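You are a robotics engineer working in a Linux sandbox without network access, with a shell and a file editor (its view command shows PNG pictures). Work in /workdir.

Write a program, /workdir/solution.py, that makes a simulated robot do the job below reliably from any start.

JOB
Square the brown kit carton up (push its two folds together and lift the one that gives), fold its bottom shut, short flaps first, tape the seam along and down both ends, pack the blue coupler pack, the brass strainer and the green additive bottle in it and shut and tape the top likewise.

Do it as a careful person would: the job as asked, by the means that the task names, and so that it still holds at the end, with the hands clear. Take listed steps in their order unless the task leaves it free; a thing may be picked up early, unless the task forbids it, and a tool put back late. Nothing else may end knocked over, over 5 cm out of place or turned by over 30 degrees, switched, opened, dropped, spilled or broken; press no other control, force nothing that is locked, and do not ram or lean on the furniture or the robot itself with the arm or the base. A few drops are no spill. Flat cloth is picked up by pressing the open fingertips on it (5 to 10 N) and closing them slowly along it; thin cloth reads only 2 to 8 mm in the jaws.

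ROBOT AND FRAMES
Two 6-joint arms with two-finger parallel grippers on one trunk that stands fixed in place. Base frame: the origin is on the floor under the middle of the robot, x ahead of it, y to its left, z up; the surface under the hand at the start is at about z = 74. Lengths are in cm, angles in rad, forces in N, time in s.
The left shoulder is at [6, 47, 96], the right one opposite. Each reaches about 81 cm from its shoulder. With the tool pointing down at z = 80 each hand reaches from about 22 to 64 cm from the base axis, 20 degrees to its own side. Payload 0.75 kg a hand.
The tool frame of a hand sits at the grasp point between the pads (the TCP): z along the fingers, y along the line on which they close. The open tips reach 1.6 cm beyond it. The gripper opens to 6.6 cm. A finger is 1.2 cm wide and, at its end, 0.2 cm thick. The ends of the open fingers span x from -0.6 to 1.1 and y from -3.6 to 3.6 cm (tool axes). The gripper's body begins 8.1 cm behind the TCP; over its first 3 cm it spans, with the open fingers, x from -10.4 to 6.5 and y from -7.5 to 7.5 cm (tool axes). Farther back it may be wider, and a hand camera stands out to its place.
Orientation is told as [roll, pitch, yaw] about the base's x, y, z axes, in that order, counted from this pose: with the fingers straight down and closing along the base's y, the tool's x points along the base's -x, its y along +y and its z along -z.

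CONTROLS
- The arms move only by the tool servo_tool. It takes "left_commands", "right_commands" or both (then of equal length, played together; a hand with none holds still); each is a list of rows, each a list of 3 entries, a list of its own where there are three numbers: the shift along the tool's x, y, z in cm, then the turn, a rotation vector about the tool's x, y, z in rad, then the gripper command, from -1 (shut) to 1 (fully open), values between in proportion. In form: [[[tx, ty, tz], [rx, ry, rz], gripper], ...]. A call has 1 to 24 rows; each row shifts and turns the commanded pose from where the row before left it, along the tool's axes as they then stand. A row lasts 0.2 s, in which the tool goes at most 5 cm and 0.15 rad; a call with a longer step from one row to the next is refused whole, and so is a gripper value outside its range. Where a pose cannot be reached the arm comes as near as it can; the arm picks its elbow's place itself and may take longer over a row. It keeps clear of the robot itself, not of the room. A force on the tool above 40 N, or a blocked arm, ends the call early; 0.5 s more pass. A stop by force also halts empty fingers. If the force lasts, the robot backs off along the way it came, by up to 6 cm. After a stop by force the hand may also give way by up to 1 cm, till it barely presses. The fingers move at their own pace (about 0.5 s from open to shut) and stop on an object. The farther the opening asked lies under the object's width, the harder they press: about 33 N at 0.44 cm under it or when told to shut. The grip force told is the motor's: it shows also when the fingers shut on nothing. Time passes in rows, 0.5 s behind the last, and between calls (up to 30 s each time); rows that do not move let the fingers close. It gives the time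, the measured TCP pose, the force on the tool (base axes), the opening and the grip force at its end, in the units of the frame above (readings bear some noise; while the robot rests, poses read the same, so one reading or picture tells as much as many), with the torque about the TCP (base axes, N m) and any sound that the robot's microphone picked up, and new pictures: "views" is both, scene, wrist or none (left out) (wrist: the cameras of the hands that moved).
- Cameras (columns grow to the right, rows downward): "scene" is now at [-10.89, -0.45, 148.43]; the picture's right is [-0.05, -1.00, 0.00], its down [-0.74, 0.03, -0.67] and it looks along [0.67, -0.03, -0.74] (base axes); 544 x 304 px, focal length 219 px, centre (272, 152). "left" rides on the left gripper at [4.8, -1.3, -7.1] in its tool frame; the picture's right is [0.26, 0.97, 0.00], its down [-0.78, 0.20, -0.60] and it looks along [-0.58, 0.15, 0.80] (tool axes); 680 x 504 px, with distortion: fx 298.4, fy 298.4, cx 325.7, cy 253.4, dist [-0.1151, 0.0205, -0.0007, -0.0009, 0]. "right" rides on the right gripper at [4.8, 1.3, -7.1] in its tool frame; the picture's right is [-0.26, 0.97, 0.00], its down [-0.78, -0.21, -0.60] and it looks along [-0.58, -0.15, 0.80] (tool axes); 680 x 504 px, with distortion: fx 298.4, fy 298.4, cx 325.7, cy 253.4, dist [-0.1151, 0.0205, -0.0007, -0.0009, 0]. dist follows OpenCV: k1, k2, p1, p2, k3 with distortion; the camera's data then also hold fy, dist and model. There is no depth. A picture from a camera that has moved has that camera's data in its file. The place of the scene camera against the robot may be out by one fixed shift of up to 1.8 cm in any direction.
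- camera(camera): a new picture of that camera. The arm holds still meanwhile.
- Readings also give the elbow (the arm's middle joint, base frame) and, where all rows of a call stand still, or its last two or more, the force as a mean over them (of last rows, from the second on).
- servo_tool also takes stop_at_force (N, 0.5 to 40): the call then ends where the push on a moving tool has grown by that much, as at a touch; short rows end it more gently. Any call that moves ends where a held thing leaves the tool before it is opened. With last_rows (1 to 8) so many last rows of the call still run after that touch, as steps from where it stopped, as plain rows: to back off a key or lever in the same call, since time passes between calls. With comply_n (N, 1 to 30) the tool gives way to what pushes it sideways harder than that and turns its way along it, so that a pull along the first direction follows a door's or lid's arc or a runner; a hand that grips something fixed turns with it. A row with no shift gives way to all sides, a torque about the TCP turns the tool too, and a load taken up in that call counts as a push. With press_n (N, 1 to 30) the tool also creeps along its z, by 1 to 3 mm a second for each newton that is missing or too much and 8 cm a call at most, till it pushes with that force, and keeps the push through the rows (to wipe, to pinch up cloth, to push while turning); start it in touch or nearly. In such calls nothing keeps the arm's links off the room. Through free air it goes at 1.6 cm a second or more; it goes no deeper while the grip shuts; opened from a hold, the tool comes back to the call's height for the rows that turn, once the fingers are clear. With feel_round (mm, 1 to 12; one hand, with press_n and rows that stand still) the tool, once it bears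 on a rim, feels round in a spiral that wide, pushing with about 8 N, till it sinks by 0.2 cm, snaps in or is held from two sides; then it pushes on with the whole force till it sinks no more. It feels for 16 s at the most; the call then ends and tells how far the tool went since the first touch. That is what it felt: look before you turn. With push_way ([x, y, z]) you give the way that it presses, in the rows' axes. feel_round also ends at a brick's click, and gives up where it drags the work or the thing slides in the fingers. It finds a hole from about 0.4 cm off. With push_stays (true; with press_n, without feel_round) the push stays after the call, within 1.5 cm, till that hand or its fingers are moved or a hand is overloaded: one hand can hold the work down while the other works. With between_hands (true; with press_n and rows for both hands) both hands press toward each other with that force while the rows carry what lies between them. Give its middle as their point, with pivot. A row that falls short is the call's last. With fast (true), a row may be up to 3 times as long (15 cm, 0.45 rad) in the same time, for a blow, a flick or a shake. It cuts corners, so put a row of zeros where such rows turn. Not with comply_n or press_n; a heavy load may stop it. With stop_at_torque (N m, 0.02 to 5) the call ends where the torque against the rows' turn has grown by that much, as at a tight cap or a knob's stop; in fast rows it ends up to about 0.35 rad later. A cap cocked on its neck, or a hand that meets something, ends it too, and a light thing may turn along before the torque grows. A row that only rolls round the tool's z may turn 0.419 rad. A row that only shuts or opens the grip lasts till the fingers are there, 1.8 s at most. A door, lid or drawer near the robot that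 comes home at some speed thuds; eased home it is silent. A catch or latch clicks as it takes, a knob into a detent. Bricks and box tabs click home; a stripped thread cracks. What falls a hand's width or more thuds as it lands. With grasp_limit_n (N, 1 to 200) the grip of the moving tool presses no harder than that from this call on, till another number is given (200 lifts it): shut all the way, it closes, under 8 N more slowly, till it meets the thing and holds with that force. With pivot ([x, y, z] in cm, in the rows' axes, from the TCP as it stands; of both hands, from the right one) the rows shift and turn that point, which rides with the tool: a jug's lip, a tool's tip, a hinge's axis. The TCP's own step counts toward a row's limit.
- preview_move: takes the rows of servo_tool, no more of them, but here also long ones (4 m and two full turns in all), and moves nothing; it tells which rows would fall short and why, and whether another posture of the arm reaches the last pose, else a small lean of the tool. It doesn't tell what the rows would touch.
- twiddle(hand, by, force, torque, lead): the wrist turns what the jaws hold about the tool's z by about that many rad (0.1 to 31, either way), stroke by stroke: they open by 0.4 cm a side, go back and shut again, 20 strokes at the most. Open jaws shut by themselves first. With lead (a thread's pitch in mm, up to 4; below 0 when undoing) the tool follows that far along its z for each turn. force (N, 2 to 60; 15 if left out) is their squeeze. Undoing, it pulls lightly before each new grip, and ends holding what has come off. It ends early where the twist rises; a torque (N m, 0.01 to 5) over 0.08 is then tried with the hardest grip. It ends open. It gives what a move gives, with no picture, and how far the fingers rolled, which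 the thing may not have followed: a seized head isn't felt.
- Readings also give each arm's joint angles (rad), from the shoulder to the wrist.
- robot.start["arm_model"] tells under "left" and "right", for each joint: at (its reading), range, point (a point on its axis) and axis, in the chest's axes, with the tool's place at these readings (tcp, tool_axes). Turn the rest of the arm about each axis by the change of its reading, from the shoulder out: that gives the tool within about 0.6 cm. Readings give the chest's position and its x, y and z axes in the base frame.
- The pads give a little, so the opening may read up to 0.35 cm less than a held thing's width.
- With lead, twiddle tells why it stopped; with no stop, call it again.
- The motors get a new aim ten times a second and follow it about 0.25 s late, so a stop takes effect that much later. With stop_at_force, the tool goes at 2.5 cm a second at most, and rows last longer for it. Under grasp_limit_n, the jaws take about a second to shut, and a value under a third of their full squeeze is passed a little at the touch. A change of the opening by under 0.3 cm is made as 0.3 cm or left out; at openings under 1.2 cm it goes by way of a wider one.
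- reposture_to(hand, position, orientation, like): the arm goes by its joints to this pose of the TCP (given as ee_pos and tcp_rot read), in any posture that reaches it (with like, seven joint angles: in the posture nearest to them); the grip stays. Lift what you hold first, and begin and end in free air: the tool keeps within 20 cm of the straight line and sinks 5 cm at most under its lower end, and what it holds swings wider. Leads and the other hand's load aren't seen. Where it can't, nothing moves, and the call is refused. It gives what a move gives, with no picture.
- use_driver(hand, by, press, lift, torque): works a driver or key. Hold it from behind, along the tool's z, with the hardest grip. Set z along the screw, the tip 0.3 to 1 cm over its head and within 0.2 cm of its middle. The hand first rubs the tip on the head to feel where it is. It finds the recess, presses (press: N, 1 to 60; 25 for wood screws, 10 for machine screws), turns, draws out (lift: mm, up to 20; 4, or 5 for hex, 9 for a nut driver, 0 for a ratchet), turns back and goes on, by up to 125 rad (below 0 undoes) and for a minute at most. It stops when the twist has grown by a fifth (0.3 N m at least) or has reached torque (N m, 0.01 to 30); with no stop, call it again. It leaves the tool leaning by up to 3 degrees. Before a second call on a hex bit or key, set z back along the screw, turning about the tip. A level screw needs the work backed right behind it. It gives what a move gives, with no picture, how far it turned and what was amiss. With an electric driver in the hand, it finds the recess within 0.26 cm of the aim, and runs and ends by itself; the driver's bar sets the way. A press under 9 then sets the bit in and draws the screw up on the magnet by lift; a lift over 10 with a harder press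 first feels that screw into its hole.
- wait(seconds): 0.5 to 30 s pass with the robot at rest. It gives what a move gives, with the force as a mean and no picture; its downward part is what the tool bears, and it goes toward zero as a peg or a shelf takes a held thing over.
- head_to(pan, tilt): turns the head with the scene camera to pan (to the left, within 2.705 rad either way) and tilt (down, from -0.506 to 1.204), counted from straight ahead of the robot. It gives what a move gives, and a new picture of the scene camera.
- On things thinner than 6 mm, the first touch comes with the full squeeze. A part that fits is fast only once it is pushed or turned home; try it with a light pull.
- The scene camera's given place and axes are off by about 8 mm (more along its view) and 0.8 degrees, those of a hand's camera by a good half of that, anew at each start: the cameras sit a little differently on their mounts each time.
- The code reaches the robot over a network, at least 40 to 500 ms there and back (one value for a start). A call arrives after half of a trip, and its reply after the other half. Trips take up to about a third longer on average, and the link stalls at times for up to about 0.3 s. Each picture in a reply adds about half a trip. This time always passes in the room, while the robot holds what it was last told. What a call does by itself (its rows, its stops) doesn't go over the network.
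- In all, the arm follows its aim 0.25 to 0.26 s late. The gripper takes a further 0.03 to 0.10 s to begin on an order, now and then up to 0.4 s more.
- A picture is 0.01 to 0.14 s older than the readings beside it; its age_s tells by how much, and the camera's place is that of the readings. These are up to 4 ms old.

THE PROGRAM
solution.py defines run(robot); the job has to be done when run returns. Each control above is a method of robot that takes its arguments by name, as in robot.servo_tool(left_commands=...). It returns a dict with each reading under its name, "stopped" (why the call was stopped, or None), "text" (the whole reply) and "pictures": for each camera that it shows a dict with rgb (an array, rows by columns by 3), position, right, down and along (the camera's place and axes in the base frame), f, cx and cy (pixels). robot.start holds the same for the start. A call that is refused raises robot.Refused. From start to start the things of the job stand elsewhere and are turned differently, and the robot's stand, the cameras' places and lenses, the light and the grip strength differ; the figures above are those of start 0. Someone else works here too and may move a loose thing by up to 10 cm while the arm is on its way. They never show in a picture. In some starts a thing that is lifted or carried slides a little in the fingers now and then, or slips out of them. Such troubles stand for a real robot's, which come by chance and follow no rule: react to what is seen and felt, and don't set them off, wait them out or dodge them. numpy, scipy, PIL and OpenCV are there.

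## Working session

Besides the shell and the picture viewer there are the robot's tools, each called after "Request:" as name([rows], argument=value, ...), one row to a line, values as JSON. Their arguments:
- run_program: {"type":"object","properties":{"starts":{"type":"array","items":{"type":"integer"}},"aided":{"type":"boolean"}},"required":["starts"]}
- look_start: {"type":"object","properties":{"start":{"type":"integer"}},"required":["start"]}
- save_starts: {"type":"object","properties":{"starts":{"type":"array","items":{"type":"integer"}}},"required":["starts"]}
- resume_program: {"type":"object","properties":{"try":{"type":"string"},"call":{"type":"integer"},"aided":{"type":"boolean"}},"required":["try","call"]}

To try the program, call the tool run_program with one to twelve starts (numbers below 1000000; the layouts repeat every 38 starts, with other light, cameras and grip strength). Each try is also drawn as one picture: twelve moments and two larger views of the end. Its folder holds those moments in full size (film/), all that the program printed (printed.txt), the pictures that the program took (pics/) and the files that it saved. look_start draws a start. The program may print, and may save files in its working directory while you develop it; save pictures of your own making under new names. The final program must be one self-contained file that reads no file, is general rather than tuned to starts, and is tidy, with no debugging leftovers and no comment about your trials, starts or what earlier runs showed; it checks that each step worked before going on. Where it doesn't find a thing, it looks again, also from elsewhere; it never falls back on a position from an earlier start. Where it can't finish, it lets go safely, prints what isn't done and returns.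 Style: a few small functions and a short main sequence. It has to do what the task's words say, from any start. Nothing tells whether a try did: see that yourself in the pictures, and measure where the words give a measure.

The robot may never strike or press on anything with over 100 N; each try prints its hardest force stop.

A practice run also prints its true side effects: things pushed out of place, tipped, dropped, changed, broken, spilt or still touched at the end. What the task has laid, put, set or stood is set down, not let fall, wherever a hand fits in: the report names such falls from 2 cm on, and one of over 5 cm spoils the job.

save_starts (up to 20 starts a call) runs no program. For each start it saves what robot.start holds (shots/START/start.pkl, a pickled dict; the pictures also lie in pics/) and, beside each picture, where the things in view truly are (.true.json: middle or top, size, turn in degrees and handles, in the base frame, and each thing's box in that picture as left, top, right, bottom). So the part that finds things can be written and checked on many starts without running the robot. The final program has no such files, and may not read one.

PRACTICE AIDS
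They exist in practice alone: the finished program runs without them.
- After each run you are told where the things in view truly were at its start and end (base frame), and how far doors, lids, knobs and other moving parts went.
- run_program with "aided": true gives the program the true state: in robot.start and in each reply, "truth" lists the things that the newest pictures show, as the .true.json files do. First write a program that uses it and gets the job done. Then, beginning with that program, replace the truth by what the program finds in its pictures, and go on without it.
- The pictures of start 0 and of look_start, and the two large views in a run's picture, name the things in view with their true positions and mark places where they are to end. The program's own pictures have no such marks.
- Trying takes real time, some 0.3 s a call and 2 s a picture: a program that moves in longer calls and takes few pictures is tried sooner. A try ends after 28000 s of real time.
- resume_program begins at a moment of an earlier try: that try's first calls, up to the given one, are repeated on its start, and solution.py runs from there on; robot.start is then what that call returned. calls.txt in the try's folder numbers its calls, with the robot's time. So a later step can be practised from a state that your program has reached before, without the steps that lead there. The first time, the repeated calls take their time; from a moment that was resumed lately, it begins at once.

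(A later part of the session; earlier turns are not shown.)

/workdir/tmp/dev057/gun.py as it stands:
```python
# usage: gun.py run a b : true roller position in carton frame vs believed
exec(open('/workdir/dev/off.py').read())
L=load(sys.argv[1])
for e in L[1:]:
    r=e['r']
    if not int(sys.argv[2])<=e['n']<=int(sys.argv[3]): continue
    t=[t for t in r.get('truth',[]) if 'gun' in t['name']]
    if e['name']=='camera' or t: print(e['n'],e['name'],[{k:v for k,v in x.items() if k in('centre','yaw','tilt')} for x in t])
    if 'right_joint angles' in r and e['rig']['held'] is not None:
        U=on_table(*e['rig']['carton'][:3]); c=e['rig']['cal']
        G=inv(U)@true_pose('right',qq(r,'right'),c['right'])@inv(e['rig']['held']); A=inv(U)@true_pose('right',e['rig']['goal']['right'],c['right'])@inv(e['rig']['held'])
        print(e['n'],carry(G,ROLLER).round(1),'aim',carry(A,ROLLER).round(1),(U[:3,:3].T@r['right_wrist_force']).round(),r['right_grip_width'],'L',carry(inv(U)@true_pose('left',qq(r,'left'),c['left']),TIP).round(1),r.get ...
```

```bash
cd /workdir; cat dev/mot.py; cat dev/kin.py
```

```text
# ---------------------------------------------------------------- motion

FRICTION = np.array([0.003, 0.017, 0.009, 0.003, 0.0055, 0.004])
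SAG = np.array([0, 0.0033, 0.0018, 0.013, 0.011, 0])
GIVE = np.array([0.007, 0.004, 0.004, 0.0113, 0.008, 0.09])
TIP = np.array([0.3, 0, 1.6])
HULL = np.array([[x, s * y, z] for s in (-1, 1) for x, y, z in (
    (0.3, 3.6, 1.6), (2.7, 5.7, -4), (-2.7, 5.7, -4), (1.6, 7.5, -8), (-1.6, 7.5, -8), (6.4, 2.2, -8),
    (-10.2, 2.2, -9.8), (-11.2, 2.2, -12), (3, 3, -21), (-3, 3, -21))])
REST = np.array([0.1, -0.25, 1.85, 0, 1.3, 0])


class Stuck(Exception):
    """A step of the job can't be done."""


class Rig:
    """The robot, with its calibration and with moves to true poses in the base frame."""

    def __init__(self, robot):
        self.robot, self.reply = robot, robot.start
        self.cal = {'scene': np.zeros(6), 'left': np.zeros(13), 'right': np.zeros(13)}
        self.aim = {h: self.read_pose(h) for h in SIDE}
        self.goal = {h: self.joints(h) for h in SIDE}
        self.lead = {h: np.zeros(6) for h in SIDE}
        self.grip = {h: 1.0 for h in SIDE}
        self.push = {h: np.zeros(3) for h in SIDE}
        self.point = {h: TIP for h in SIDE}
        self.load = {h: [] for h in SIDE}
        self.hull = {h: HULL for h in SIDE}
        self.tall = self.shape = self.carton = self.home = self.held = None
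        self.kit = {}
        self.heard = ''

    def anchor(self, *hands):
        """Command the present poses outright, so that the commanded poses are known."""
        for hand in hands:
            self.relax(hand)
            q = self.goal[hand] - SAG * own_weight(hand, self.goal[hand])
            T = self.aim[hand] = forward(hand, q)
            try:
                self.reply = self.robot.reposture_to(hand=hand, position=T[:3, 3].tolist(), like=np.insert(q, 2, 0).tolist(),
                                                     orientation=Rotation.from_matrix(T[:3, :3] @ DOWN).as_euler('xyz').tolist())
            except self.robot.Refused:
                self.aim[hand] = self.read_pose(hand)

    def read_pose(self, hand):
        return frame(self.reply[hand + '_ee_pos'], Rotation.from_euler('xyz', self.reply[hand + '_tcp_rot']).as_matrix() @ DOWN)

    def joints(self, hand):
        return np.delete(self.reply[hand + '_joint angles'], 2)

    def pose(self, hand):
        return true_pose(hand, self.joints(hand), self.cal[hand])

    def target(self, hand):
        return true_pose(hand, self.goal[hand], self.cal[hand])

    def tip(self, hand):
        return carry(self.pose(hand), TIP)

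    def lag(self, hand):
        """How far the fingertips are from where they were sent."""
        return self.tip(hand) - carry(self.target(hand), TIP)

    def views(self):
        return [View(n, p, self.joints(n) if n in SIDE else None).correct(self.cal) for n, p in self.reply['pictures'].items()]

    def look(self, name):
        picture = self.robot.camera(camera=name)['pictures'][name]
        return View(name, picture, self.joints(name) if name in SIDE else None).correct(self.cal)

    def solve(self, hand, T, near):
        q = inverse(hand, T, near)
        if q is None:
            raise Stuck('the %s hand cannot reach %s' % (hand, T[:3, 3].round(1)))
        return np.clip(q - joint_error(hand, q, self.cal[hand]), LOW, HIGH)

    def track(self, hand, q, stop):
        """Joint vectors on the way to a stop: straight to a frame, or by the joints to a joint vector."""
        if stop.ndim == 1:
            return np.linspace(q, stop, 13)
        start, path = true_pose(hand, q, self.cal[hand]), [q]
        for t in np.linspace(0, 1, 13)[1:]:
            path.append(self.solve(hand, blend(start, stop, t), path[-1]))

    def plan(self, stops, speed):
        """One joint vector a row for each hand; the hands pass their stops together."""
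        paths = {h: [self.goal[h]] for h in stops}
        for k in range(max(map(len, stops.values()))):
            for h, s in stops.items():
                paths[h].extend(self.track(h, paths[h][-1], s[min(k, len(s) - 1)])[1:])
        cost = 1e-6
        for h, path in paths.items():
            T = np.array([forward(h, q) for q in path])
            D = inv(T[:-1]) @ T[1:]
            cost = np.maximum.reduce([cost + np.zeros(len(D)), np.linalg.norm(D[:, :3, 3], axis=1) / (0.2 * speed),
                                      np.linalg.norm(rotvec(D[:, :3, :3]), axis=1) / min(0.11, 0.012 * speed),
                                      np.abs(np.diff(path, axis=0)).max(1) / 0.15])
        clock = np.r_[0, np.cumsum(cost)]
        ticks = np.linspace(0, clock[-1], int(np.ceil(clock[-1])) + 1)[1:]
        return {h: np.column_stack([np.interp(ticks, clock, j) for j in np.transpose(p)]) for h, p in paths.items()}

    def rows(self, hand, path, pushes):
        """Servo rows along a joint path, led by what friction, weight and the wanted push hold back."""
        rows = []
        for q, self.push[hand] in zip(path, pushes):
            step = q - self.goal[hand]
            most = np.minimum(10 * np.abs(step), 1.3 * FRICTION)
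            self.lead[hand] = self.lead[hand] + np.clip(np.sign(step) * FRICTION - self.lead[hand], -most, most)
            strain = GIVE * torques(hand, q, [(self.point[hand], self.push[hand])] + self.load[hand]) - SAG * own_weight(hand, q)
            D = inv(self.aim[hand]) @ forward(hand, np.clip(q + self.lead[hand] + strain, LOW, HIGH))
            shift, spin = D[:3, 3], rotvec(D[:3, :3])
            shift, spin = shift / max(1, np.linalg.norm(shift) / 4.95), spin / max(1, np.linalg.norm(spin) / 0.149)
            self.goal[hand], self.aim[hand] = q, self.aim[hand] @ nudge(np.r_[shift, spin])
            rows.append([shift.tolist(), spin.tolist(), float(self.grip[hand])])
        return rows

    def attempt(self, left=None, right=None, speed=18.0, views='none', rest=0, push=None, **options):
        """Move one or both hands through their stops. False if the robot stopped on the way."""
        stops = {h: s if isinstance(s, list) else [s] for h, s in (('left', left), ('right', right)) if s is not None}
        paths = {h: np.vstack([p] + [p[-1]] * rest) for h, p in self.plan(stops, speed).items()}
        count = len(next(iter(paths.values())))
        share = np.minimum(np.arange(1, count + 1) / (count - rest), 1)[:, None]
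        pushes = {h: self.push[h] * (1 - share) + (push or self.push).get(h, self.push[h]) * share for h in stops}
        self.heard = ''
        for k in range(0, count, 24):
            commands = {h + '_commands': self.rows(h, p[k:k + 24], pushes[h][k:k + 24]) for h, p in paths.items()}
            self.reply = self.robot.servo_tool(views=views if k + 24 >= count else 'none', **commands, **options)
            self.heard += self.reply.get('heard', '')
            if self.reply['stopped'] or any('out of reach' in key for key in self.reply):
                self.anchor(*SIDE)
                return False
        return True

    def move(self, tries=1, **motion):
        if not any(self.attempt(**motion) for _ in range(tries)):
            raise Stuck('an arm was stopped on its way')

    def floor(self, points):
        """The height under which a travelling hand might meet something."""
        x = points[:, 0]
        height = np.maximum(np.where(x < 22, 13.0, 9.5), np.minimum(1.6 * (x - 58), 30) * (np.abs(points[:, 1] + 20) < 38))
        if self.tall is not None:
            U, extent = self.tall
            height = np.maximum(height, (extent[2] + 1.5) * (np.abs(carry(inv(U), points))[:, :2] < extent[:2] + 5).all(1))
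        return TABLE + height

    def clear_path(self, hand, end):
        """Joint vectors to the end: over everything on the table, and off the other arm's side."""
        def hull(q):
            return carry(true_pose(hand, q, self.cal[hand]), self.hull[hand])
        path = np.linspace(self.goal[hand], end, 13)
        inmost = min(4, *((SIDE[hand] * hull(q)[:, 1]).min() - 1 for q in path[[0, -1]]))
        lift = np.zeros(len(path))
        for k, q in enumerate(path):
            while (SIDE[hand] * hull(q)[:, 1]).min() < inmost:
                q[0] -= 0.02
            while lift[k] < 1 and (lambda p: (p[:, 2] < self.floor(p)).any())(hull(q - lift[k] * np.eye(6)[1])):
                lift[k] += 0.02
        path[:, 1] -= np.minimum(np.maximum.accumulate(lift), np.maximum.accumulate(lift[::-1])[::-1])
        return [*path, end]

    def travel(self, speed=22.0, views='none', **ways):
        """Take hands through free air to joint vectors, or to the first frames of the ways that they are to follow."""
        ends = {h: self.posture(h, w) if isinstance(w, list) else w for h, w in ways.items()}
        self.move(speed=speed, views=views, rest=int(views != 'none'), **{h: self.clear_path(h, q) for h, q in ends.items()})
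        for h, q in ends.items():
            if np.abs(self.joints(h) - q).max() > 1.5:
                raise Stuck('the %s wrist took another posture' % h)

    def posture(self, hand, way):
        """The joint vector at the first frame from which the whole way is followed best."""
        def cost(q):
            path = [q]
            for T in way[1:]:
                path.extend(self.track(hand, path[-1], T))
            pinched = np.maximum(0.12 - np.minimum(path - LOW, HIGH - path), 0).max(0).sum()
            return 200 * pinched + np.abs(q - self.goal[hand]).sum() + np.abs(q[3:]).sum() / 2
        options = [self.solve(hand, way[0], q) for q in postures(hand, way[0]) or [self.goal[hand]]]
        return min(options, key=cost)

    def trim(self, *hands, within=0.15):
        """Work off what friction and load have left of the last move."""
        for _ in range(3):
            off = [h for h in hands if np.linalg.norm((self.pose(h) - self.target(h))[:3, 3]) > within]
            if not off:
                break
            for h in off:
                error = self.goal[h] - self.joints(h)
                pull = np.where(error * self.lead[h] < 0, np.sign(error) * FRICTION * 0.8, self.lead[h] + error)
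                self.lead[h] = np.where(np.abs(error) > 0.0015, pull, self.lead[h])
            self.move(rest=1, **{h: self.goal[h] for h in off})

    def relax(self, *hands):
        """Stop pressing: aim at where the hands are."""
        for h in hands:
            self.goal[h], self.lead[h], self.push[h] = self.joints(h), np.zeros(6), np.zeros(3)

    def jaws(self, force=200, **openings):
        """Set the openings in cm and wait for the fingers."""
        self.grip.update({h: w / 3.3 - 1 for h, w in openings.items()})
        return self.attempt(rest=3, grasp_limit_n=force, **{h: self.goal[h] for h in openings})

    def width(self, hand):
        return self.reply[hand + '_grip_width']


def tips(p, along, camera):
    """Tool frame with the fingertips at p, pointing along one direction, the camera toward another."""
    return tool(p, along, np.cross(along, camera)) @ frame(-TIP)


def eased(hand, T, reach=58.5):
    """The tool frame leant about its fingertips toward the shoulder till the arm reaches it."""
    shoulder, tip = np.array([6.0, 47.0 * SIDE[hand], 96.0]), carry(T, TIP)
    for _ in range(60):
        if np.linalg.norm(carry(T, -HAND * Z) - shoulder) < reach:
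            break
        T = frame(tip, turn(unit(np.cross(T[:3, 2], tip - shoulder)), 0.02)) @ frame(-tip) @ T
    return T


def gaze(hand, eye, target, roll):
    """Tool frame that puts the hand's camera at eye, with the target seen just clear of the fingers."""
    camera = np.array([4.8, -1.3 * SIDE[hand], -7.1])
    line = tool(camera, [-0.2, 0.05 * SIDE[hand], 1], Y)
    return tool(eye, np.subtract(target, eye), Y) @ frame(0, turn(Z, roll)) @ inv(line)
import itertools
from collections import namedtuple
from contextlib import suppress
from dataclasses import dataclass

import numpy as np
from numpy.linalg import inv
from scipy.ndimage import map_coordinates
import cv2
from scipy.spatial.transform import Rotation

TABLE = 74.0
SIDE = {'left': 1.0, 'right': -1.0}
X, Y, Z = np.eye(3)
QUARTER = np.pi / 2
DOWN = np.diag([-1.0, 1.0, -1.0])
UPPER, BEND, FORE, HAND = 30.585, 0.196, 30.0, 19.97
LOW = np.array([-3.05, -1.81, 0.035, -3.05, -1.83, -3.05])
HIGH = np.array([3.05, 1.22, 3.10, 3.05, 2.19, 3.05])


def turn(axis, angle):
    """Rotation matrix about a unit axis."""
    return cv2.Rodrigues(np.asarray(axis, float) * float(angle))[0]


def rotvec(R):
    return Rotation.from_matrix(R).as_rotvec()


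def unit(v):
    return np.asarray(v, float) / np.linalg.norm(v)


def wrap(a, period=2 * np.pi):
    return (a + period / 2) % period - period / 2


def frame(p, R=np.eye(3)):
    T = np.eye(4)
    T[:3, :3], T[:3, 3] = R, p
    return T


def chain(hand, q):
    """The joints' points and axes, and the tool frame, at the joint angles q."""
    s = -SIDE[hand]
    shoulder = np.array([6.0, -47.0 * s, 96.0])
    A = turn(Z, s * q[0])
    B = A @ turn(Y, q[1] + q[2])
    C = B @ turn(Z, s * q[3]) @ turn(Y, q[4])
    elbow = shoulder + A @ turn(Y, q[1] + BEND)[:, 2] * UPPER
    wrist = elbow + B[:, 2] * FORE
    return (np.array([shoulder, shoulder, elbow, wrist, wrist, wrist]),
            np.array([s * Z, A[:, 1], A[:, 1], s * B[:, 2], C[:, 1], s * C[:, 2]]),
            frame(wrist + C[:, 2] * HAND, C @ turn(Z, s * q[5])))


def forward(hand, q):
    return chain(hand, q)[2]


def torques(hand, q, loads):
    """Joint torques (N m) of forces (base axes) that act at points of the tool frame."""
    points, axes, T = chain(hand, q)
    return sum((np.cross(T[:3] @ np.r_[at, 1] - points, force) * axes).sum(1) for at, force in loads) / 100


def own_weight(hand, q):
    points, axes, _ = chain(hand, q)
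    elbow, wrist = (points[2:4] - points[0]) @ np.cross(axes[1], Z)
    links = [0, 0.0916 * elbow + 0.0368 * wrist, 0.0368 * (wrist - elbow), 0, 0, 0]
    return torques(hand, q, [([-1.5, 0, -11], -7.84 * Z)]) + links


def postures(hand, T):
    """The two elbow-up joint vectors that give the tool frame T; none if it is too far."""
    s = -SIDE[hand]
    w = T[:3, 3] - HAND * T[:3, 2] - [6.0, -47.0 * s, 96.0]
    d = np.linalg.norm(w)
    if not 12 < d < UPPER + FORE - 0.1:
        return []
    yaw = np.arctan2(w[1], w[0])
    upper = np.arccos(w[2] / d) - np.arccos((UPPER ** 2 + d * d - FORE ** 2) / (2 * UPPER * d))
    fore = np.arccos(w[2] / d) + np.arccos((FORE ** 2 + d * d - UPPER ** 2) / (2 * FORE * d))
    M = (turn(Z, yaw) @ turn(Y, fore)).T @ T[:3, :3]
    a, b = np.arctan2(M[1, 2], M[0, 2]), np.arccos(np.clip(M[2, 2], -1, 1))
    c = np.arctan2(M[2, 1], -M[2, 0])
    arm = [s * yaw, upper - BEND, fore - upper + BEND]
    return [np.array(arm + [s * a, b, s * c]),
            np.array(arm + [wrap(s * a + np.pi), -b, wrap(s * c + np.pi)])]


def inverse(hand, T, near):
    options = postures(hand, T)
    return min(options, key=lambda q: np.abs(q - near).sum()) if options else None


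def tool(p, along, closing):
    """Tool frame at p with the fingers along one direction, closing nearest to another."""
    z = unit(along)
    y = unit(np.asarray(closing, float) - z * np.dot(closing, z))
    return frame(p, np.column_stack([np.cross(y, z), y, z]))


def blend(A, B, t):
    return frame(A[:3, 3] + t * (B[:3, 3] - A[:3, 3]), A[:3, :3] @ turn(rotvec(A[:3, :3].T @ B[:3, :3]), t))
```

```bash
cd /workdir; cat dev/job.py
```

```text
# ---------------------------------------------------------------- the steps of the job

SEAM = (38.0, -5.0, -0.4)
PACKING = {PACK: ((4.9, -1.5, 1.5), QUARTER, -0.28), STRAINER: ((-4.7, -3.6, 1.4), 0, 0.22), BOTTLE: ((-1.0, 2.8, 0.6), QUARTER, 0)}
HINGE = {upended: 18.35, upright: 10.9}


def see(rig, *forms, bend=0.03):
    """Measure the carton anew, in its last form or the likeliest of those given; gives its frame on the table."""
    view = rig.look('scene')
    share, measures, shape = max(((*locate(view, shape, np.r_[rig.carton[:3], angles], bend), shape)
                                  for shape, angles in forms or [(rig.shape, rig.carton[3:])]), key=lambda fit: fit[0])
    if share < 0.55:
        raise Stuck('the carton is not seen as it should be')
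    U = on_table(*measures[:3])
    corners = np.vstack([carry(inv(U) @ T, block(*zip(-half, half))) for T, half in zip(*shape(measures))])
    rig.shape, rig.carton, rig.tall = shape, measures, (U, np.abs(corners).max(0))
    return U


def approach(rig, ways):
    """Take both hands to where their ways round the carton begin, till it is still seen in its place."""
    for _ in range(3):
        before = on_table(*rig.carton[:3])
        rig.travel(**{h: ways(h, before) for h in SIDE})
        U = see(rig)
        if np.abs(U - before).max() < 1.5:
            return U
    raise Stuck('the carton does not stay in its place')


def both(stops):
    return {h: stops(h) for h in SIDE}


def work_line(rig):
    """The y at which the flat carton leaves the right hand room beside the tape gun."""
    return max(0, rig.home[1, 3] + 46)


def make_room(rig):
    """Stand the three things in a row on the left, out of the arms' way."""
    for _ in range(7):
        rig.travel(left=REST, right=REST)
        if rig.home is None:
            rig.home = search(rig, GUN)
        view, row = rig.look('scene'), work_line(rig) + 36
        rig.kit = {t: seen.frame if seen else search(rig, t) for t in KIT for seen in [find_thing(view, t)]}
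        waiting = [t for t in KIT if rig.kit[t][1, 3] < row - 3]
        if not waiting:
            return
        thing = max(waiting, key=lambda t: rig.kit[t][1, 3] - 0.3 * rig.kit[t][0, 3])
        taken = [T[0, 3] for t, T in rig.kit.items() if t not in waiting]
        spots = [(0.004 * abs(x - rig.kit[thing][0, 3]) + 0.3 * off ** 2, on_table(x, row, yaw + off + QUARTER * (thing is PACK)))
                 for x in (35, 46, 57) if all(abs(x - other) > 5.5 for other in taken) for yaw in (0, np.pi) for off in (0, -0.7, 0.7)]
        transfer(rig, thing, spots, [])
    raise Stuck('the things do not stay out of the way')


def lay_ready(rig):
    """Slide the flat carton to where both hands reach its folds."""
    goal = np.array([41, work_line(rig), -QUARTER])
    for _ in range(5):
        rig.travel(left=REST, right=REST)
        sheet = find_thing(rig.look('scene'), SHEET, FLAT_YAWS)
        rig.carton = place_of(sheet.frame) if sheet else np.array([40, -12, -QUARTER])
        F = see(rig, (tube, [FLAT]), bend=0.01)
        if (np.abs(rig.carton[:3] - goal) < [2, 1.5, 0.08]).all():
            return
        press = tips([15, 0, 0.9], -Z, -Y)
        drag(rig, 'right', eased('right', F @ press), on_table(*goal) @ press)
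    raise Stuck('the flat carton does not slide into place')


def prod(hand, F, u, z, lean):
    """A shut hand with its tips at a fold of the lying carton, leaning in by so many degrees."""
    return F @ tool([u, 0, z], [SIDE[hand] * np.tan(np.radians(lean)), 0, -1], -X) @ frame(-TIP)


def inward(U, force):
    return both(lambda h: SIDE[h] * force * U[:3, 0])


def break_open(rig):
    """Push the flat carton's two folds together and lift the right one; gives the frame of the wall that lies."""
    def tip(hand):
        return carry(inv(F), rig.tip(hand))
    fold = {'left': -11.9, 'right': 27.3}
    F = approach(rig, lambda h, F: [prod(h, F, fold[h], 8, 35), prod(h, F, fold[h], 0, 35)])
    rig.move(speed=10, **both(lambda h: [prod(h, F, fold[h], z, 35) for z in (4, 1.2)]))
    rig.move(speed=2, rest=1, **both(lambda h: prod(h, F, fold[h], -0.3, 35)))
    low, high = tip('left')[2] + 0.15, tip('right')[2] + 0.62
    rig.move(speed=2, right=prod('right', F, fold['right'], high, 35))
    rig.trim('right', within=0.1)
    u = tip('left')[0] + 0.2
    rig.move(speed=2, right=prod('right', F, u + 36.8, high, 35))
    stop, push = prod('left', F, u, low, 35), inward(F, 24)
    rig.move(speed=0.25, left=stop, right=prod('right', F, u + 36.8, high, 35), push={**push, 'left': push['left'] - 3 * Z})
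    rig.move(speed=1, rest=1, left=stop, right=prod('right', F, u + 36.8, high + 1.1, 35))
    return F @ frame((u + 11.3) * X)


def at_fold(hand, F, angle, radius=14.85):
    """A hand at its fold while the end walls stand at an angle in degrees; from 50 on the carton slides to the right."""
    a, slid = np.radians(angle), np.interp(angle, [50, 110], [0, 8])
    if hand == 'right':
        return prod(hand, F, 11 + slid + radius * np.cos(a), 0.3 + radius * np.sin(a), np.interp(angle, [10, 40, 90, 130], [36, 61, 45, 25]))
    z = np.interp(angle, [45, 70, 105], [0, 1.05, 3.75])
    u = np.interp(angle, [10, 50], [-10.8, -11.4]) + slid + z / np.tan(a)
    return prod(hand, F, u, 0.45 + z, np.interp(angle, [10, 60, 105], [36, 38, 63]))


def catch_folds(rig, angle):
    """Set the hands to the folds of a carton that stands partly open; gives the frame that it has slid from."""
    back = frame(-np.interp(angle, [50, 110], [0, 8]) * X)
    F = approach(rig, lambda h, F: [frame([0, 4 * SIDE[h], 7]) @ at_fold(h, F @ back, angle)]) @ back
    rig.move(speed=6, **both(lambda h: [frame(gap * SIDE[h] * Y) @ at_fold(h, F, angle) for gap in (2, 0)]))
    return F


def raise_walls(rig, F, start):
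    """Swing the end walls up from an angle in degrees, and on past square so that they spring back to it."""
    for end, force in ((14, 20), (25, 12), (40, 6), (60, 3), (110, 0.5)):
        if end > start:
            angles, start = np.linspace(start, end, 6)[1:], end
            rig.move(speed=5, push=inward(F, force), **both(lambda h: [at_fold(h, F, a) for a in angles]))
            if end < 100 and (rig.lag('right') - rig.lag('left')) @ F[:3, 0] > 1.5:
                raise Stuck('the fold does not give')
    rig.move(left=[prod('left', F, -16, 8, 63), prod('left', F, -22, 16, 45)], push=inward(F, 0))
    rig.move(speed=5, rest=3, push=inward(F, 0), right=[at_fold('right', F, a) for a in (120, 130, 140, 149)])
    rig.move(speed=7, right=[at_fold('right', F @ frame(np.interp(a, [50, 110], [8, 0]) * X), a, 15.4 if a > 60 else 20)
                             for a in range(140, 59, -10)])
    rig.move(right=prod('right', F, 31, 18, 45))
    rig.carton = place_of(F @ frame(8 * X))


def square_up(rig):
    angle = np.degrees(rig.carton[3]) if rig.shape else 0
    if angle < 12:
        lay_ready(rig)
    rig.grip.update(left=-1, right=-1)
    if angle < 73:
        raise_walls(rig, break_open(rig) if angle < 12 else catch_folds(rig, angle), max(angle, 7))
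    see(rig, (tube, [1.45]), bend=0.3)
    if abs(rig.carton[3] - QUARTER) > 0.3:
        raise Stuck('the carton does not stay square')


def carry_between(rig, clasp, way, force, speed):
    """Press both hands on opposite walls, take the carton along a way of frames, and let go."""
    def push(T, force):
        return both(lambda h: force * clasp(h, T, 0)[:3, 2])
    rig.move(speed=9, **both(lambda h: [clasp(h, way[0], 3), clasp(h, way[0], 0)]))
    rig.move(speed=0.3, push=push(way[0], force), **both(lambda h: clasp(h, way[0], -0.1)))
    for T in way[1:]:
        rig.move(speed=speed, push=push(T, force), **both(lambda h: clasp(h, T, -0.1)))
    rig.move(speed=4, push=push(T, 0), **both(lambda h: clasp(h, T, 1.5)))
    rig.move(**both(lambda h: [frame(2 * Z) @ clasp(h, T, 4), frame((TABLE + 25 - T[2, 3]) * Z) @ clasp(h, T, 6)]))


def stand_up(rig):
    """Lift the squared carton by its end walls and stand it bottom up."""
    def clasp(hand, T, gap):
        return T @ tips([-SIDE[hand] * (11.36 + gap), -1.3, 0], SIDE[hand] * X, -Z)

    def way():
        start = lying(*rig.carton)
        turning = [frame(np.r_[start[:2, 3], TABLE + z], start[:3, :3] @ turn(X, -QUARTER * share))
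                   for share, z in ((0, 13), (0.1, 16.5), (0.3, 17.5), (0.5, 18), (0.75, 17.5), (1, 15))]
        end = on_table(*goal) @ frame(15 * Z, turn(X, np.pi))
        return [start] + turning + [blend(turning[-1], end, 0.5), end, frame(-1.8 * Z) @ end]
    if rig.shape is upended:
        return
    goal = (40.5, -7, -1.08)
    rig.grip.update(left=1, right=1)
    approach(rig, lambda h, _: [frame(6 * Z) @ clasp(h, way()[0], 5)] + [clasp(h, T, 0) for T in way()])
    carry_between(rig, clasp, way(), 9.5, 8)
    rig.carton = np.array(goal)
    see(rig, (upended, OPEN))


def fold_short(rig):
    """Fold both short flaps in, pinch their creases so that they stay, and slide the carton to where it is taped."""
    def straddle(hand, U, x, z, lean=0.0):
        s = -SIDE[hand]
        return eased(hand, U @ tips([s * x, 0, HINGE[rig.shape] + z], [-s * lean, 0, -1], -s * Y), 59.5)
    rig.grip.update(left=1, right=1)
    goal = on_table(*SEAM)
    U = approach(rig, lambda h, U: [straddle(h, U, 18, 9, 0.2), straddle(h, U, 11, 0), straddle(h, goal, 11, 0)])
    rig.move(speed=10, **both(lambda h: straddle(h, U, 17.5, 4.8, 0.2)))
    rig.move(speed=5, **both(lambda h: [straddle(h, U, 13, 4.6, 0.2), straddle(h, U, 10.6, 3, 0.15)]))
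    rig.move(speed=5, rest=1, push=both(lambda h: -3 * Z), **both(lambda h: [straddle(h, U, 10.3, 0, 0.05), straddle(h, U, 11, -1.9)]))
    rig.jaws(left=0.9, right=0.9)
    if max(map(rig.width, SIDE)) > 1.6:
        raise Stuck('the short flaps do not fold in')
    rig.push = both(lambda h: 0 * Z)
    for share, z in ((0.1, -1.2), (0.4, -1.2), (0.7, -1.2), (1, -1.2), (1, -1.9)):
        rig.move(tries=3, speed=8, **both(lambda h: straddle(h, blend(U, goal, share), 11, z)))
    rig.jaws(left=6.6, right=6.6)
    rig.move(speed=10, **both(lambda h: [straddle(h, goal, 10.5, 2), straddle(h, goal, 11, 10)]))
    rig.carton[:3], rig.carton[3::2] = SEAM, QUARTER


def fold_long(rig):
    """Fold both long flaps shut and leave the left hand holding them down."""
    def behind(hand, U, angle, out=0.0):
        s, a = SIDE[hand], np.radians(angle)
        lean = np.radians(np.interp(angle, [-55, 0, 90], [82, 55, 45 - 9 * s]))
        tip = [-3.5, s * (7.68 + out), HINGE[rig.shape] + 0.35] + turn(X, s * a) @ [0, s * 0.5, 5.6 + 0.3 * s]
        return U @ tips(tip, [0, -s * np.sin(lean), -np.cos(lean)], -Z)
    first = min(np.degrees(rig.carton[4::2].min()), 0) - 12
    rig.grip.update(left=1, right=1)
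    U = approach(rig, lambda h, U: [frame(4 * Z) @ behind(h, U, first, 4), behind(h, U, 90)])
    if rig.carton[4::2].max() < 0.35 and np.abs(U - on_table(*SEAM)).max() > 3:
        raise Stuck('the carton is not where it can be taped')
    rig.move(speed=9, **both(lambda h: [behind(h, U, first, 3)] + [behind(h, U, a) for a in np.linspace(first, -3, 4)]))
    for angles in ((10, 20, 35), (50, 70, 80, 90)):
        push = both(lambda h: -4 * SIDE[h] * U[:3, :3] @ turn(X, SIDE[h] * np.radians(angles[-1]))[:, 1])
        rig.move(speed=4, push=push, **both(lambda h: [behind(h, U, a) for a in angles]))
        if min(rig.lag(h) @ unit(push[h]) for h in SIDE) < -1.2:
            raise Stuck('the long flaps do not fold in')
    pivot = carry(U, [-0.2, 1.78, HINGE[rig.shape] + 0.5])
    swing = [frame(pivot, turn(Z, yaw) @ turn(U[:3, 1], rock)) @ frame(-pivot) @ behind('left', U, 90)
             for yaw, rock in ((0, 0.15), (0.55, 0.15), (0.55, 0))]
    rig.move(speed=4, rest=1, left=swing)
    rig.move(left=swing[-1], push={'left': -13 * Z})
    rig.move(right=[frame(2 * Z) @ behind('right', U, 90), frame(8 * Z) @ behind('right', U, 90, 12)], push={'right': 0 * Z})
    see(rig, (rig.shape, SHUT))


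def turn_over(rig):
    """Lift the carton by its long walls and stand it on its taped bottom."""
    def clasp(hand, T, gap):
        return T @ tips([0, SIDE[hand] * (7.86 + gap), -1.6], -SIDE[hand] * Y, Z + SIDE[hand] * X)

    def way(U):
        return [blend(U, on_table(*goal), share) @ frame([2.5 * np.sin(np.pi * share), 0, z], turn(Y, np.pi * share)) for share, z in (
            (0, 13.15), (0, 15), (0.1, 17.5), (0.25, 19), (0.4, 19), (0.55, 16), (0.7, 14.5), (0.85, 12.5), (1, 8), (1, 5.8))]
    if rig.shape is upright:
        return
    goal = (37.5, -2, -0.37)
    rig.grip.update(left=1, right=1)
    U = approach(rig, lambda h, U: [frame(6 * Z) @ clasp(h, way(U)[0], 5)] + [clasp(h, T, 0) for T in way(U)])
    carry_between(rig, clasp, way(U), 10, 6)
    rig.carton = np.array(goal)
    see(rig, (upright, OPEN))


def spread_flaps(rig):
    """Bend the long top flaps outward so that a hand fits into the carton."""
    def over(hand, U, y, z, lean=33):
        s = SIDE[hand]
        return U @ tips([0, s * y, HINGE[upright] + 0.4 + z], [0, -s * np.tan(np.radians(lean)), -1], [0, s, -1])

    def on_flap(hand, U, angle):
        _, y, z = turn(X, -np.radians(angle)) @ [0, -0.6, 5]
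        return over(hand, U, 7.68 + y, z, max(12 + angle / 2, 33))
    U = approach(rig, lambda h, U: [over(h, U, 13, 12), over(h, U, 5.8, 9), on_flap(h, U, 100)])
    rig.move(speed=8, **both(lambda h: [over(h, U, 5.8, 9), over(h, U, 5.8, 6), over(h, U, 8.5, 5)]))
    rig.move(speed=6, rest=1, **both(lambda h: [on_flap(h, U, a) for a in (50, 65, 85, 104)]))
    rig.move(speed=9, **both(lambda h: [on_flap(h, U, 75), on_flap(h, U, 45), over(h, U, 8, 7), over(h, U, 14, 14)]))
    see(rig, (upright, SPREAD), bend=0.3)
    if rig.carton[4::2].max() > -0.6:
        raise Stuck('the top flaps do not stay spread')


def unpacked(rig, U):
    """Look into the carton; gives the things that are not in it."""
    def inside(T):
        return (np.abs(carry(inv(U), T[:3, 3])) < [11, 7.5, 10]).all()
    rig.grip['left'] = 1
    rig.travel(views='wrist', left=[gaze('left', carry(U, [1, 0.5, 33]), carry(U, 4 * X), -2.75)])
    for thing in KIT:
        seen = find_thing(rig.views()[0], thing, level=TABLE + 0.7)
        if seen and inside(seen.frame):
            rig.kit[thing] = seen.frame
    return [thing for thing in KIT if not inside(rig.kit[thing])]


def pack(rig):
    """Set the three things into the carton, the tall one in the middle where the short flaps pass it."""
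    for _ in range(6):
        rig.travel(left=REST, right=REST)
        U = see(rig, bend=0.1)
        waiting = unpacked(rig, U)
        if not waiting:
            return
        point, yaw, lean = PACKING[waiting[0]]
        walls = [(T @ frame(-2 * Y), half + [0.5, 2, 0]) for k, (T, half) in enumerate(zip(*upright(rig.carton))) if k % 3 != 1]
        spots = [(0.6 * abs(off) + 0.2 * np.linalg.norm(shift), U @ frame(point + shift, turn(Y, lean) @ turn(Z, yaw + half + off)))
                 for half in (0, np.pi) for off in (0, QUARTER) for shift in block((-0.6, 0, 0.6), (-0.7, 0, 0.7), [0])]
        transfer(rig, waiting[0], spots, walls)
    raise Stuck('the things do not stay in the carton')
```

```bash
cd /workdir; cat dev/pick.py dev/box.py dev/main.py dev/dbg.py dev/gun.py dev/ed.py
```

```text
# ---------------------------------------------------------------- picking and placing

PLATE = (frame([0, 0, 80]), (19, 60, 5))
LOOKOUTS = [('left', (30, 28, 110), (45, 22)), ('left', (34, 10, 112), (48, 0)), ('left', (40, 16, 110), (26, 8)),
            ('right', (30, -48, 110), (44, -52))]


def search(rig, thing):
    """Frame of a thing on the table, from the scene camera or else from a hand's."""
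    seen = find_thing(rig.look('scene'), thing)
    for hand, eye, aim in LOOKOUTS:
        if not seen:
            rig.travel(views='both', **{'left': REST, 'right': REST, hand: [gaze(hand, eye, (*aim, TABLE), 0)]})
            seen = best_sighting(rig.views(), thing)
    if not seen:
        raise Stuck('the %s is not to be seen' % thing.name)
    return seen.frame


def best_sighting(views, thing):
    return min(filter(None, (find_thing(v, thing) for v in views)), key=lambda s: s.misfit, default=None)


def hand_points(opening):
    """Points all over the hand, in its tool frame."""
    taper = [(z, min((1.6 - z) / 5.6, 1)) for z in np.arange(1.6, -8, -0.8)]
    half = np.vstack([block((-0.25 - 2.45 * k, 0.8 + 1.9 * k), [opening / 2 + 0.2 + 2.1 * k], [z]) for z, k in taper] + [
        block((-1.6, 1.6), np.arange(0.5, 7.6), (-8, -9.9)), block(np.arange(2.4, 6.5), [2.2], (-7.2, -9.2)),
        block(np.arange(-11, -2), [2.2], (-9.8, -13.6)), block((-2.5, 2.5), [2.5], np.arange(-21, -10))])
    return np.vstack([half, half * [1, -1, 1]])


def thing_points(thing):
    return block(*[np.linspace(-h, h, 5) for h in thing.half])


def room(points, boxes):
    """The least distance of the points from the boxes."""
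    frames, halves = (np.array(v) for v in zip(*boxes))
    return (np.abs((points - frames[:, None, :3, 3]) @ frames[:, :3, :3]) - halves[:, None]).max(2).min()


def squeeze(points, boxes):
    """A cost that grows as the points near the boxes."""
    return 3 * np.exp(-2 * room(points, boxes))


def grasps(thing, T):
    """Ways to take a thing that lies at T, the plainest first: awkwardness, tool frame and width."""
    found = []
    for point, axis, width in thing.grips:
        closing = T[:3, :3] @ axis
        if abs(closing[2]) < 0.1:
            for side, pitch, roll in itertools.product((-1, 1), np.linspace(-0.64, 0.64, 9), np.linspace(-0.24, 0.24, 5)):
                G = tool(carry(T, point), -Z, side * closing) @ frame(0, turn(X, roll) @ turn(Y, pitch)) @ frame(0.75 * Z - TIP)
                lowest = carry(G, HULL)[:, 2].min()
                awkward = 0.1 * np.linalg.norm(point) + 4 * abs(roll) + 0.6 * pitch ** 2
                found.append((awkward, frame(max(TABLE + 0.45 - lowest, 0) * Z) @ G, width))
    return sorted(found, key=lambda g: g[0])


def effort(way, points, boxes):
    """The cost of a way to the left hand, and the turn of its wrist at the start."""
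    joints = np.array([(postures('left', T) or [HIGH])[0] for T in way])
    if (joints[:, 2:] < [0.55, -2, 0.2, -2.8]).any() or (joints[:, 2:] > [3, 2, 2, 2.8]).any():
        return np.inf, 0
    return squeeze(np.vstack([carry(T, points) for T in way]), boxes), joints[0] @ [1, 0, 0, -1, 0, -1]


def plan_transfer(thing, T, spots, boxes, near):
    """The best tool frames to take a thing at T and to set it on one of the spots, and its width; or None."""
    rest = resting(thing, max(thing.rests, key=lambda R: R[2] @ T[2, :3]))
    places = [(worse + squeeze(carry(spot @ rest, thing_points(thing)), boxes), spot @ rest) for worse, spot in spots]
    best = 9, None
    for awkward, G, width in grasps(thing, T):
        taking, wrist = effort([G, G @ frame(-9 * Z)], hand_points(6.6), boxes)
        taking += awkward + 0.2 * max(carry(G, HULL)[:, 0].max() - max(58, T[0, 3] + 3), 0) * (T[1, 3] < 30)
        taking += 0.04 * np.linalg.norm((G - near)[:3, :3])
        for worse, P in places:
            if taking + worse < best[0]:
                down = P @ inv(T) @ G
                setting, turned = effort([down] + [eased('left', frame(h * Z) @ down) for h in (5, 11)],
                                         hand_points(min(width + 1.2, 6.6)), boxes)
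                cost = taking + worse + setting + 0.05 * abs(turned - wrist)
                if cost < best[0] and abs(turned - wrist) < 2.6:
                    best = cost, (G, down, width)
    return best[1]


def drag(rig, hand, start, end):
    """Press the open fingertips on a thing and slide it over the table."""
    rig.grip[hand] = 1
    rig.travel(**{hand: [eased(hand, frame(8 * Z) @ start), start, end]})
    rig.move(speed=10, **{hand: frame(0.6 * Z) @ start})
    rig.move(speed=1.5, push={hand: -9 * Z}, **{hand: start})
    rig.move(speed=7, rest=1, **{hand: end})
    rig.move(speed=3, push={hand: 0 * Z}, **{hand: frame(Z) @ end})
    rig.move(**{hand: eased(hand, frame(10 * Z) @ end)})


def hover(rig, thing, spots, boxes):
    """Hold the left hand over a thing till its own camera sees it where the plan has it."""
    rig.grip['left'], fresh = 1, False
    for _ in range(7):
        T = rig.kit[thing]
        plan = plan_transfer(thing, T, spots, boxes, rig.target('left'))
        if plan is None:
            toward = unit([6 - T[0, 3], 47 - T[1, 3], 0])
            top = eased('left', tips(T[:3, 3] + (T[2, 3] - TABLE) * Z, -Z, toward))
            drag(rig, 'left', top, frame(7 * toward) @ top)
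            rig.kit[thing], fresh = frame(7 * toward) @ T, False
            continue
        above = plan[0] @ frame(-9 * Z)
        if fresh and np.linalg.norm((above - rig.target('left'))[:3] * [5, 5, 5, 1]) < 3:
            return plan
        rig.travel(views='wrist', left=rig.solve('left', above, postures('left', above)[0]))
        fresh = find_thing(rig.views()[0], thing)
        if not fresh:
            rig.travel(left=REST)
        rig.kit[thing] = fresh.frame if fresh else search(rig, thing)
    raise Stuck('the hand finds no way to the %s' % thing.name)


def way_over(start, end, points, boxes):
    """Tool frames from over the start to over the end, just high enough to pass the boxes."""
    level = [blend(start, end, t) for t in np.linspace(0, 1, 13)]
    lifts = [1 + max([1.5] + [h for h in range(3, 22, 2) if room(carry(frame(h * Z) @ T, points), boxes) < 2]) for T in level]
    lifts = np.maximum.accumulate(np.maximum(lifts, lifts[1:] + [0]))
    ups = [frame(h * Z) @ T for h, T in zip(lifts, level)] + [frame(h * Z) @ end for h in np.linspace(lifts[-1], 2.5, 4)]
    return [eased('left', T, 59.3) for T in ups]


def transfer(rig, thing, spots, boxes):
    """Pick a thing up with the left hand and set it down on one of the spots."""
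    boxes = boxes + [PLATE] + [(T, other.half) for other, T in rig.kit.items() if other is not thing]
    G, down, width = hover(rig, thing, spots, boxes)
    rig.move(speed=10, rest=1, left=[G @ frame(-8 * Z), G @ frame(-3.5 * Z)])
    rig.trim('left')
    rig.move(speed=6, left=G)
    rig.jaws(force=13, left=0)
    if abs(rig.width('left') - width) > 0.9:
        raise Stuck('the %s was not grasped' % thing.name)
    inside = inv(G) @ rig.kit[thing]
    way = way_over(G, down, np.vstack([hand_points(width), carry(inside, thing_points(thing))]), boxes)
    rig.move(speed=14, left=way[:-3])
    rig.move(speed=9, rest=1, left=way[-3:])
    rig.trim('left')
    rig.move(speed=4, rest=1, left=down)
    if abs(rig.width('left') - width) > 0.9:
        raise Stuck('the %s slipped out of the hand' % thing.name)
    rig.jaws(left=min(width + 1.2, 6.6))
    rig.kit[thing] = down @ inside
    rig.move(speed=10, left=way[:-5:-1] + [eased('left', frame(max(way[-4][2, 3] - down[2, 3], 8) * Z) @ down)])


# ---------------------------------------------------------------- finding the carton

def tube(x):
    """The carton on its long wall: x, y, yaw and the angle of its end walls."""
    return carton(lying(*x), x[3])


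def upended(x):
    """The carton standing on its open top flaps: x, y, yaw and the four flaps that are up."""
    return carton(on_table(*x[:3]) @ frame(13.15 * Z), top=x[3:])


def upright(x):
    """The carton standing on its shut bottom: x, y, yaw and the four flaps that are up."""
    return carton(on_table(*x[:3]) @ frame(5.7 * Z), bottom=np.full(4, np.pi / 2), top=x[3:])


OPEN, SHUT, SPREAD = np.zeros(4), np.full(4, QUARTER), np.array([0, -0.85, 0, -0.85])
FOLDS = [OPEN, SHUT * [1, 0, 1, 0], SHUT * [1, 0.5, 1, 0.5], SHUT]
FORMS = {tube: [[FLAT], [0.4], [0.9], [1.4]], upended: FOLDS, upright: FOLDS + [SPREAD, SPREAD + FOLDS[1]]}


def seek(view, shape, x):
    """Shift and turn the carton to where its outline best parts brown from the rest."""
    brown = np.clip((view.brown - 0.04) / 0.08, 0, 1) * (view.bright > 0.2)
    clear = (1 - brown) * np.where(view.bright > 0.42, 1, 0.5)
    shifts, best = block(*[np.arange(-13, 13.1)] * 2, [0]), (0, x)
    for swing in np.linspace(-0.8, 0.8, 21):
        model = shape(x + swing * np.eye(len(x))[2])
        index, local, _, normal = outline(view, *model, 2.0)
        pixel = view.pixels(scatter(model[0][index], local) + shifts[:, None])
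        score = np.nan_to_num(sample(brown, pixel - 3 * normal) * sample(clear, pixel + 3 * normal)).mean(1)
        score -= 0.004 * np.linalg.norm(shifts, axis=1) + 0.1 * abs(swing)
        if score.max() > best[0]:
            best = score.max(), x + np.r_[shifts[score.argmax(), :2], swing, np.zeros(len(x) - 3)]
    return best[1]


def locate(view, shape, guess, bend=0.15):
    """The share of the carton's outline that a scene view bears out, and its measures, from a guess at them."""
    x = prior = seek(view, shape, np.array(guess, float))
    spread = np.r_[2, 2, 0.15, np.full(len(x) - 3, bend)]
    for reach in (9, 6, 4, 3, 3):
        matches = match(view, shape(x), reach)
        x = settle(lambda x: misfit(view, shape(x)[0], matches), x, prior, spread, reach / 4, 2, 0.5)
    _, _, pixel, normal = outline(view, *shape(x))
    inside, outside = pixel - 3 * normal, pixel + 3 * normal
    shown = np.count_nonzero((sample(view.bright, outside) > 0.45) & (sample(view.bright, inside) > 0.35))
    close = np.count_nonzero(np.abs(misfit(view, shape(x)[0], matches)) < 1.5)
    return close / max(45, shown), x

def main(rig,spy):
    G=globals()
    def tap(name,say):
        f=G[name]
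        def g(*a,**k):
            r=f(*a,**k); spy.notes.append((spy.n,name,say(r,*a))); return r
        G[name]=g
    spy.notes=spy.log[0]['notes']=[]
    tap('locate',lambda r,v,shape,*a:'%s %.2f %s %s'%(shape.__name__,r[0],r[1][:2],np.degrees(r[1][2:]).round()))
    tap('measure_grip',lambda r,*a:str(carry(handle()@inv(rig.held),ROLLER)-ROLLER))
    tap('band',lambda r,*a:str(r))
    tap('unpacked',lambda r,*a:str([place_of(inv(on_table(*rig.carton[:3]))@T).round(1).tolist() for t,T in rig.kit.items() if t not in r]))
    lg=let_go
    def let(rig):
        import traceback,sys; print('  at',spy.n,[f.name+':%d'%f.lineno for f in traceback.extract_tb(sys.exc_info()[2])][1:-1])
        if os.environ.get('DRYRUN') or HALT: raise SystemExit
        lg(rig)
    G['let_go']=let
    for k in range(getattr(rig,'step',0),min(LAST+1,len(STEPS))):
        rig.step=k
        if k: spy.mark(); print('[%d@%d]'%(k,spy.n),end=' ')
        if not persist(rig,*STEPS[k][1:]): print('GAVE UP'); break
    else: rig.step=LAST+1; spy.mark(); print('[end@%d]'%spy.n)
    print(*[n[2] for n in spy.notes if n[1] in('measure_grip','band')])
import os
import pickle
np.set_printoptions(suppress=True,linewidth=200,precision=2)
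class Spy:
    def __init__(s,robot):
        s.r=robot; s.start=robot.start; s.Refused=robot.Refused; s.log=[dict(name='start',r=robot.start)]; s.truth={}; s.rig=None; s.n=0
        s.note(robot.start)
    def note(s,r):
        for t in r.get('truth',[]): s.truth[t['name'].replace('brown kit carton ','')]=dict(t,n=s.n)
    def __getattr__(s,name):
        def f(**kw):
            r=getattr(s.r,name)(**kw); s.n+=1; s.note(r)
            import copy
            st=None if s.rig is None else copy.deepcopy({k:({t.name:T for t,T in v.items()} if k=='kit' else getattr(v,'__name__',v)) for k,v in vars(s.rig).items() if k not in('robot','reply')})
            s.log.append(dict(name=name,kw=kw,r=r,rig=st,n=s.n))
            if r.get('stopped'): print('  STOPPED',s.n,r['stopped'])
            for k,v in r.items():
                if not any(w in k for w in ['ee_pos','tcp_rot','force','torque','grip_width','joint','elbow','chest','head','truth','pictures','text','stopped','heard','taken','stops so far']) and k!='t': print('  MSG',s.n,k,v)
            return r
        return f
    def box(s,dx=(.5,0,0)):
        t=max((s.truth[k] for k in('left wall','back wall') if k in s.truth),key=lambda t:t['n']+.5*('back' in t['name']))
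        back='back' in t['name']; a=np.radians(180-t['now'] if back else t['now']); z=-unit(t['axis']); d=np.subtract(t['pivot'],t['centre']); d=unit(d-z*(d@z))
        sl=7.5*np.array([np.cos(a),-np.sin(a),0]); piv=sl+(11 if back else -11)*X; dl=unit(piv-carton(np.eye(4),a)[0][3 if back else 0][:3,3])
        R=np.column_stack([d,np.cross(z,d),z])@np.column_stack([dl,np.cross(Z,dl),Z]).T
        return frame(t['pivot']-R@piv+dx,R)
    def mark(s): s.rig.reply=s.wait(seconds=.5)
    def save(s): pickle.dump(s.log,open('log.pkl','wb'))
    def state(s,tag=''):
        o=[]
        for k,t in s.truth.items():
            if t['n']!=s.n: continue
            if 'now' in t and (abs(t['now'])<1 or k=='back wall'): continue
            if 'now' in t: o.append(''.join(w[:2] if i==0 else w[0] for i,w in enumerate(k.split()[:2]))+'=%d'%t['now'])
            elif k=='brown kit carton' or (k=='red tape gun' and t['tilt']+abs(t['yaw']-5)>0): o.append('%s%s y%d t%d'%(k[-3:],t['centre'],t['yaw'],t['tilt']))
        r=s.rig.reply
        print(s.n,tag,' '.join(sorted(o)),*['|%s %s e%s F%s w%.2f'%(h[0],s.rig.pose(h)[:3,3].round(1),(s.rig.pose(h)-s.rig.target(h))[:3,3].round(1),np.round(r[h+'_wrist_force']),r[h+'_grip_width']) for h in SIDE])
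def run(robot):
    spy=Spy(robot); rig=Rig(spy); spy.rig=rig
    if RESUME:
        import base64; spy.n,st=pickle.loads(base64.b64decode(RESUME)); vars(rig).update(st); spy.note(robot.start); rig.kit={t:rig.kit[t.name] for t in KIT if t.name in rig.kit}
        exec(FIX)
        if isinstance(getattr(rig,'shape',0),str): rig.shape=globals()[rig.shape]
        if not isinstance(rig.tall,tuple): rig.tall=(on_table(*rig.carton[:3]),np.array([11.4,7.9,26]))
    try: main(rig,spy)
    except SystemExit: pass
    except Exception:
        import traceback; print('FAILED at',spy.n,*[l.strip()[-70:] for l in traceback.format_exc().splitlines()[3:] if 'File' in l or l[0]!=' '],sep='\n  ')
    finally: spy.save()
# usage: gun.py run a b : true roller in carton frame, true tilt; slip in hand (shift at grasp, rot deg about G xyz)
exec(open('/workdir/dev/off.py').read())
L=load(sys.argv[1])
for e in L[1:]:
    r=e['r']
    if not int(sys.argv[2])<=e['n']<=int(sys.argv[3]) or 'right_joint angles' not in r: continue
    g=truth(e).get('red tape gun')
    if not g: continue
    U=on_table(*e['rig']['carton'][:3]); c=e['rig']['cal']; H=e['rig']['held']; H=handle() if H is None else H; T=true_pose('right',qq(r,'right'),c['right'])
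    G=gun_truth(g,T@inv(H)); B=inv(U)@T@inv(H); A=inv(U)@G; D=handle()@inv(T)@G; p=handle()[:3,3]
    f=lambda v:' '.join('%.1f'%x for x in v); tl=lambda A:np.degrees(np.arctan2(A[0,0],-A[2,0]))
    print(e['n'],'true',f(carry(A,[14.15,-5.05,0])),'%.0f'%tl(A),'|bel',f(carry(B,ROLLER)),'%.0f'%tl(B),'|F',*(U[:3,:3].T@r['right_wrist_force']).round().astype(int),'w',r['right_grip_width'],'|slip',f(carry(D,p)-p),np.degrees(rotvec(D[:3,:3])).round().astype(int),r.get('heard','')[:9])
def sub(f,a,b):
    f='/workdir/dev/%s.py'%f; s=open(f).read(); assert s.count(a)==1,(f,a,s.count(a)); open(f,'w').write(s.replace(a,b))
def fn(f,name,new):
    """replace a top-level function or a method"""
    import re
    f='/workdir/dev/%s.py'%f; s=open(f).read()
    m=re.search(r'^( *)def %s\(.*\n(?:\1 +.*\n|\n(?=\1 +))*'%name,s,re.M); assert m,name
    open(f,'w').write(s[:m.start()]+new.strip('\n')+'\n'+s[m.end():] if new else s[:m.start()]+s[m.end():].lstrip('\n'))
```

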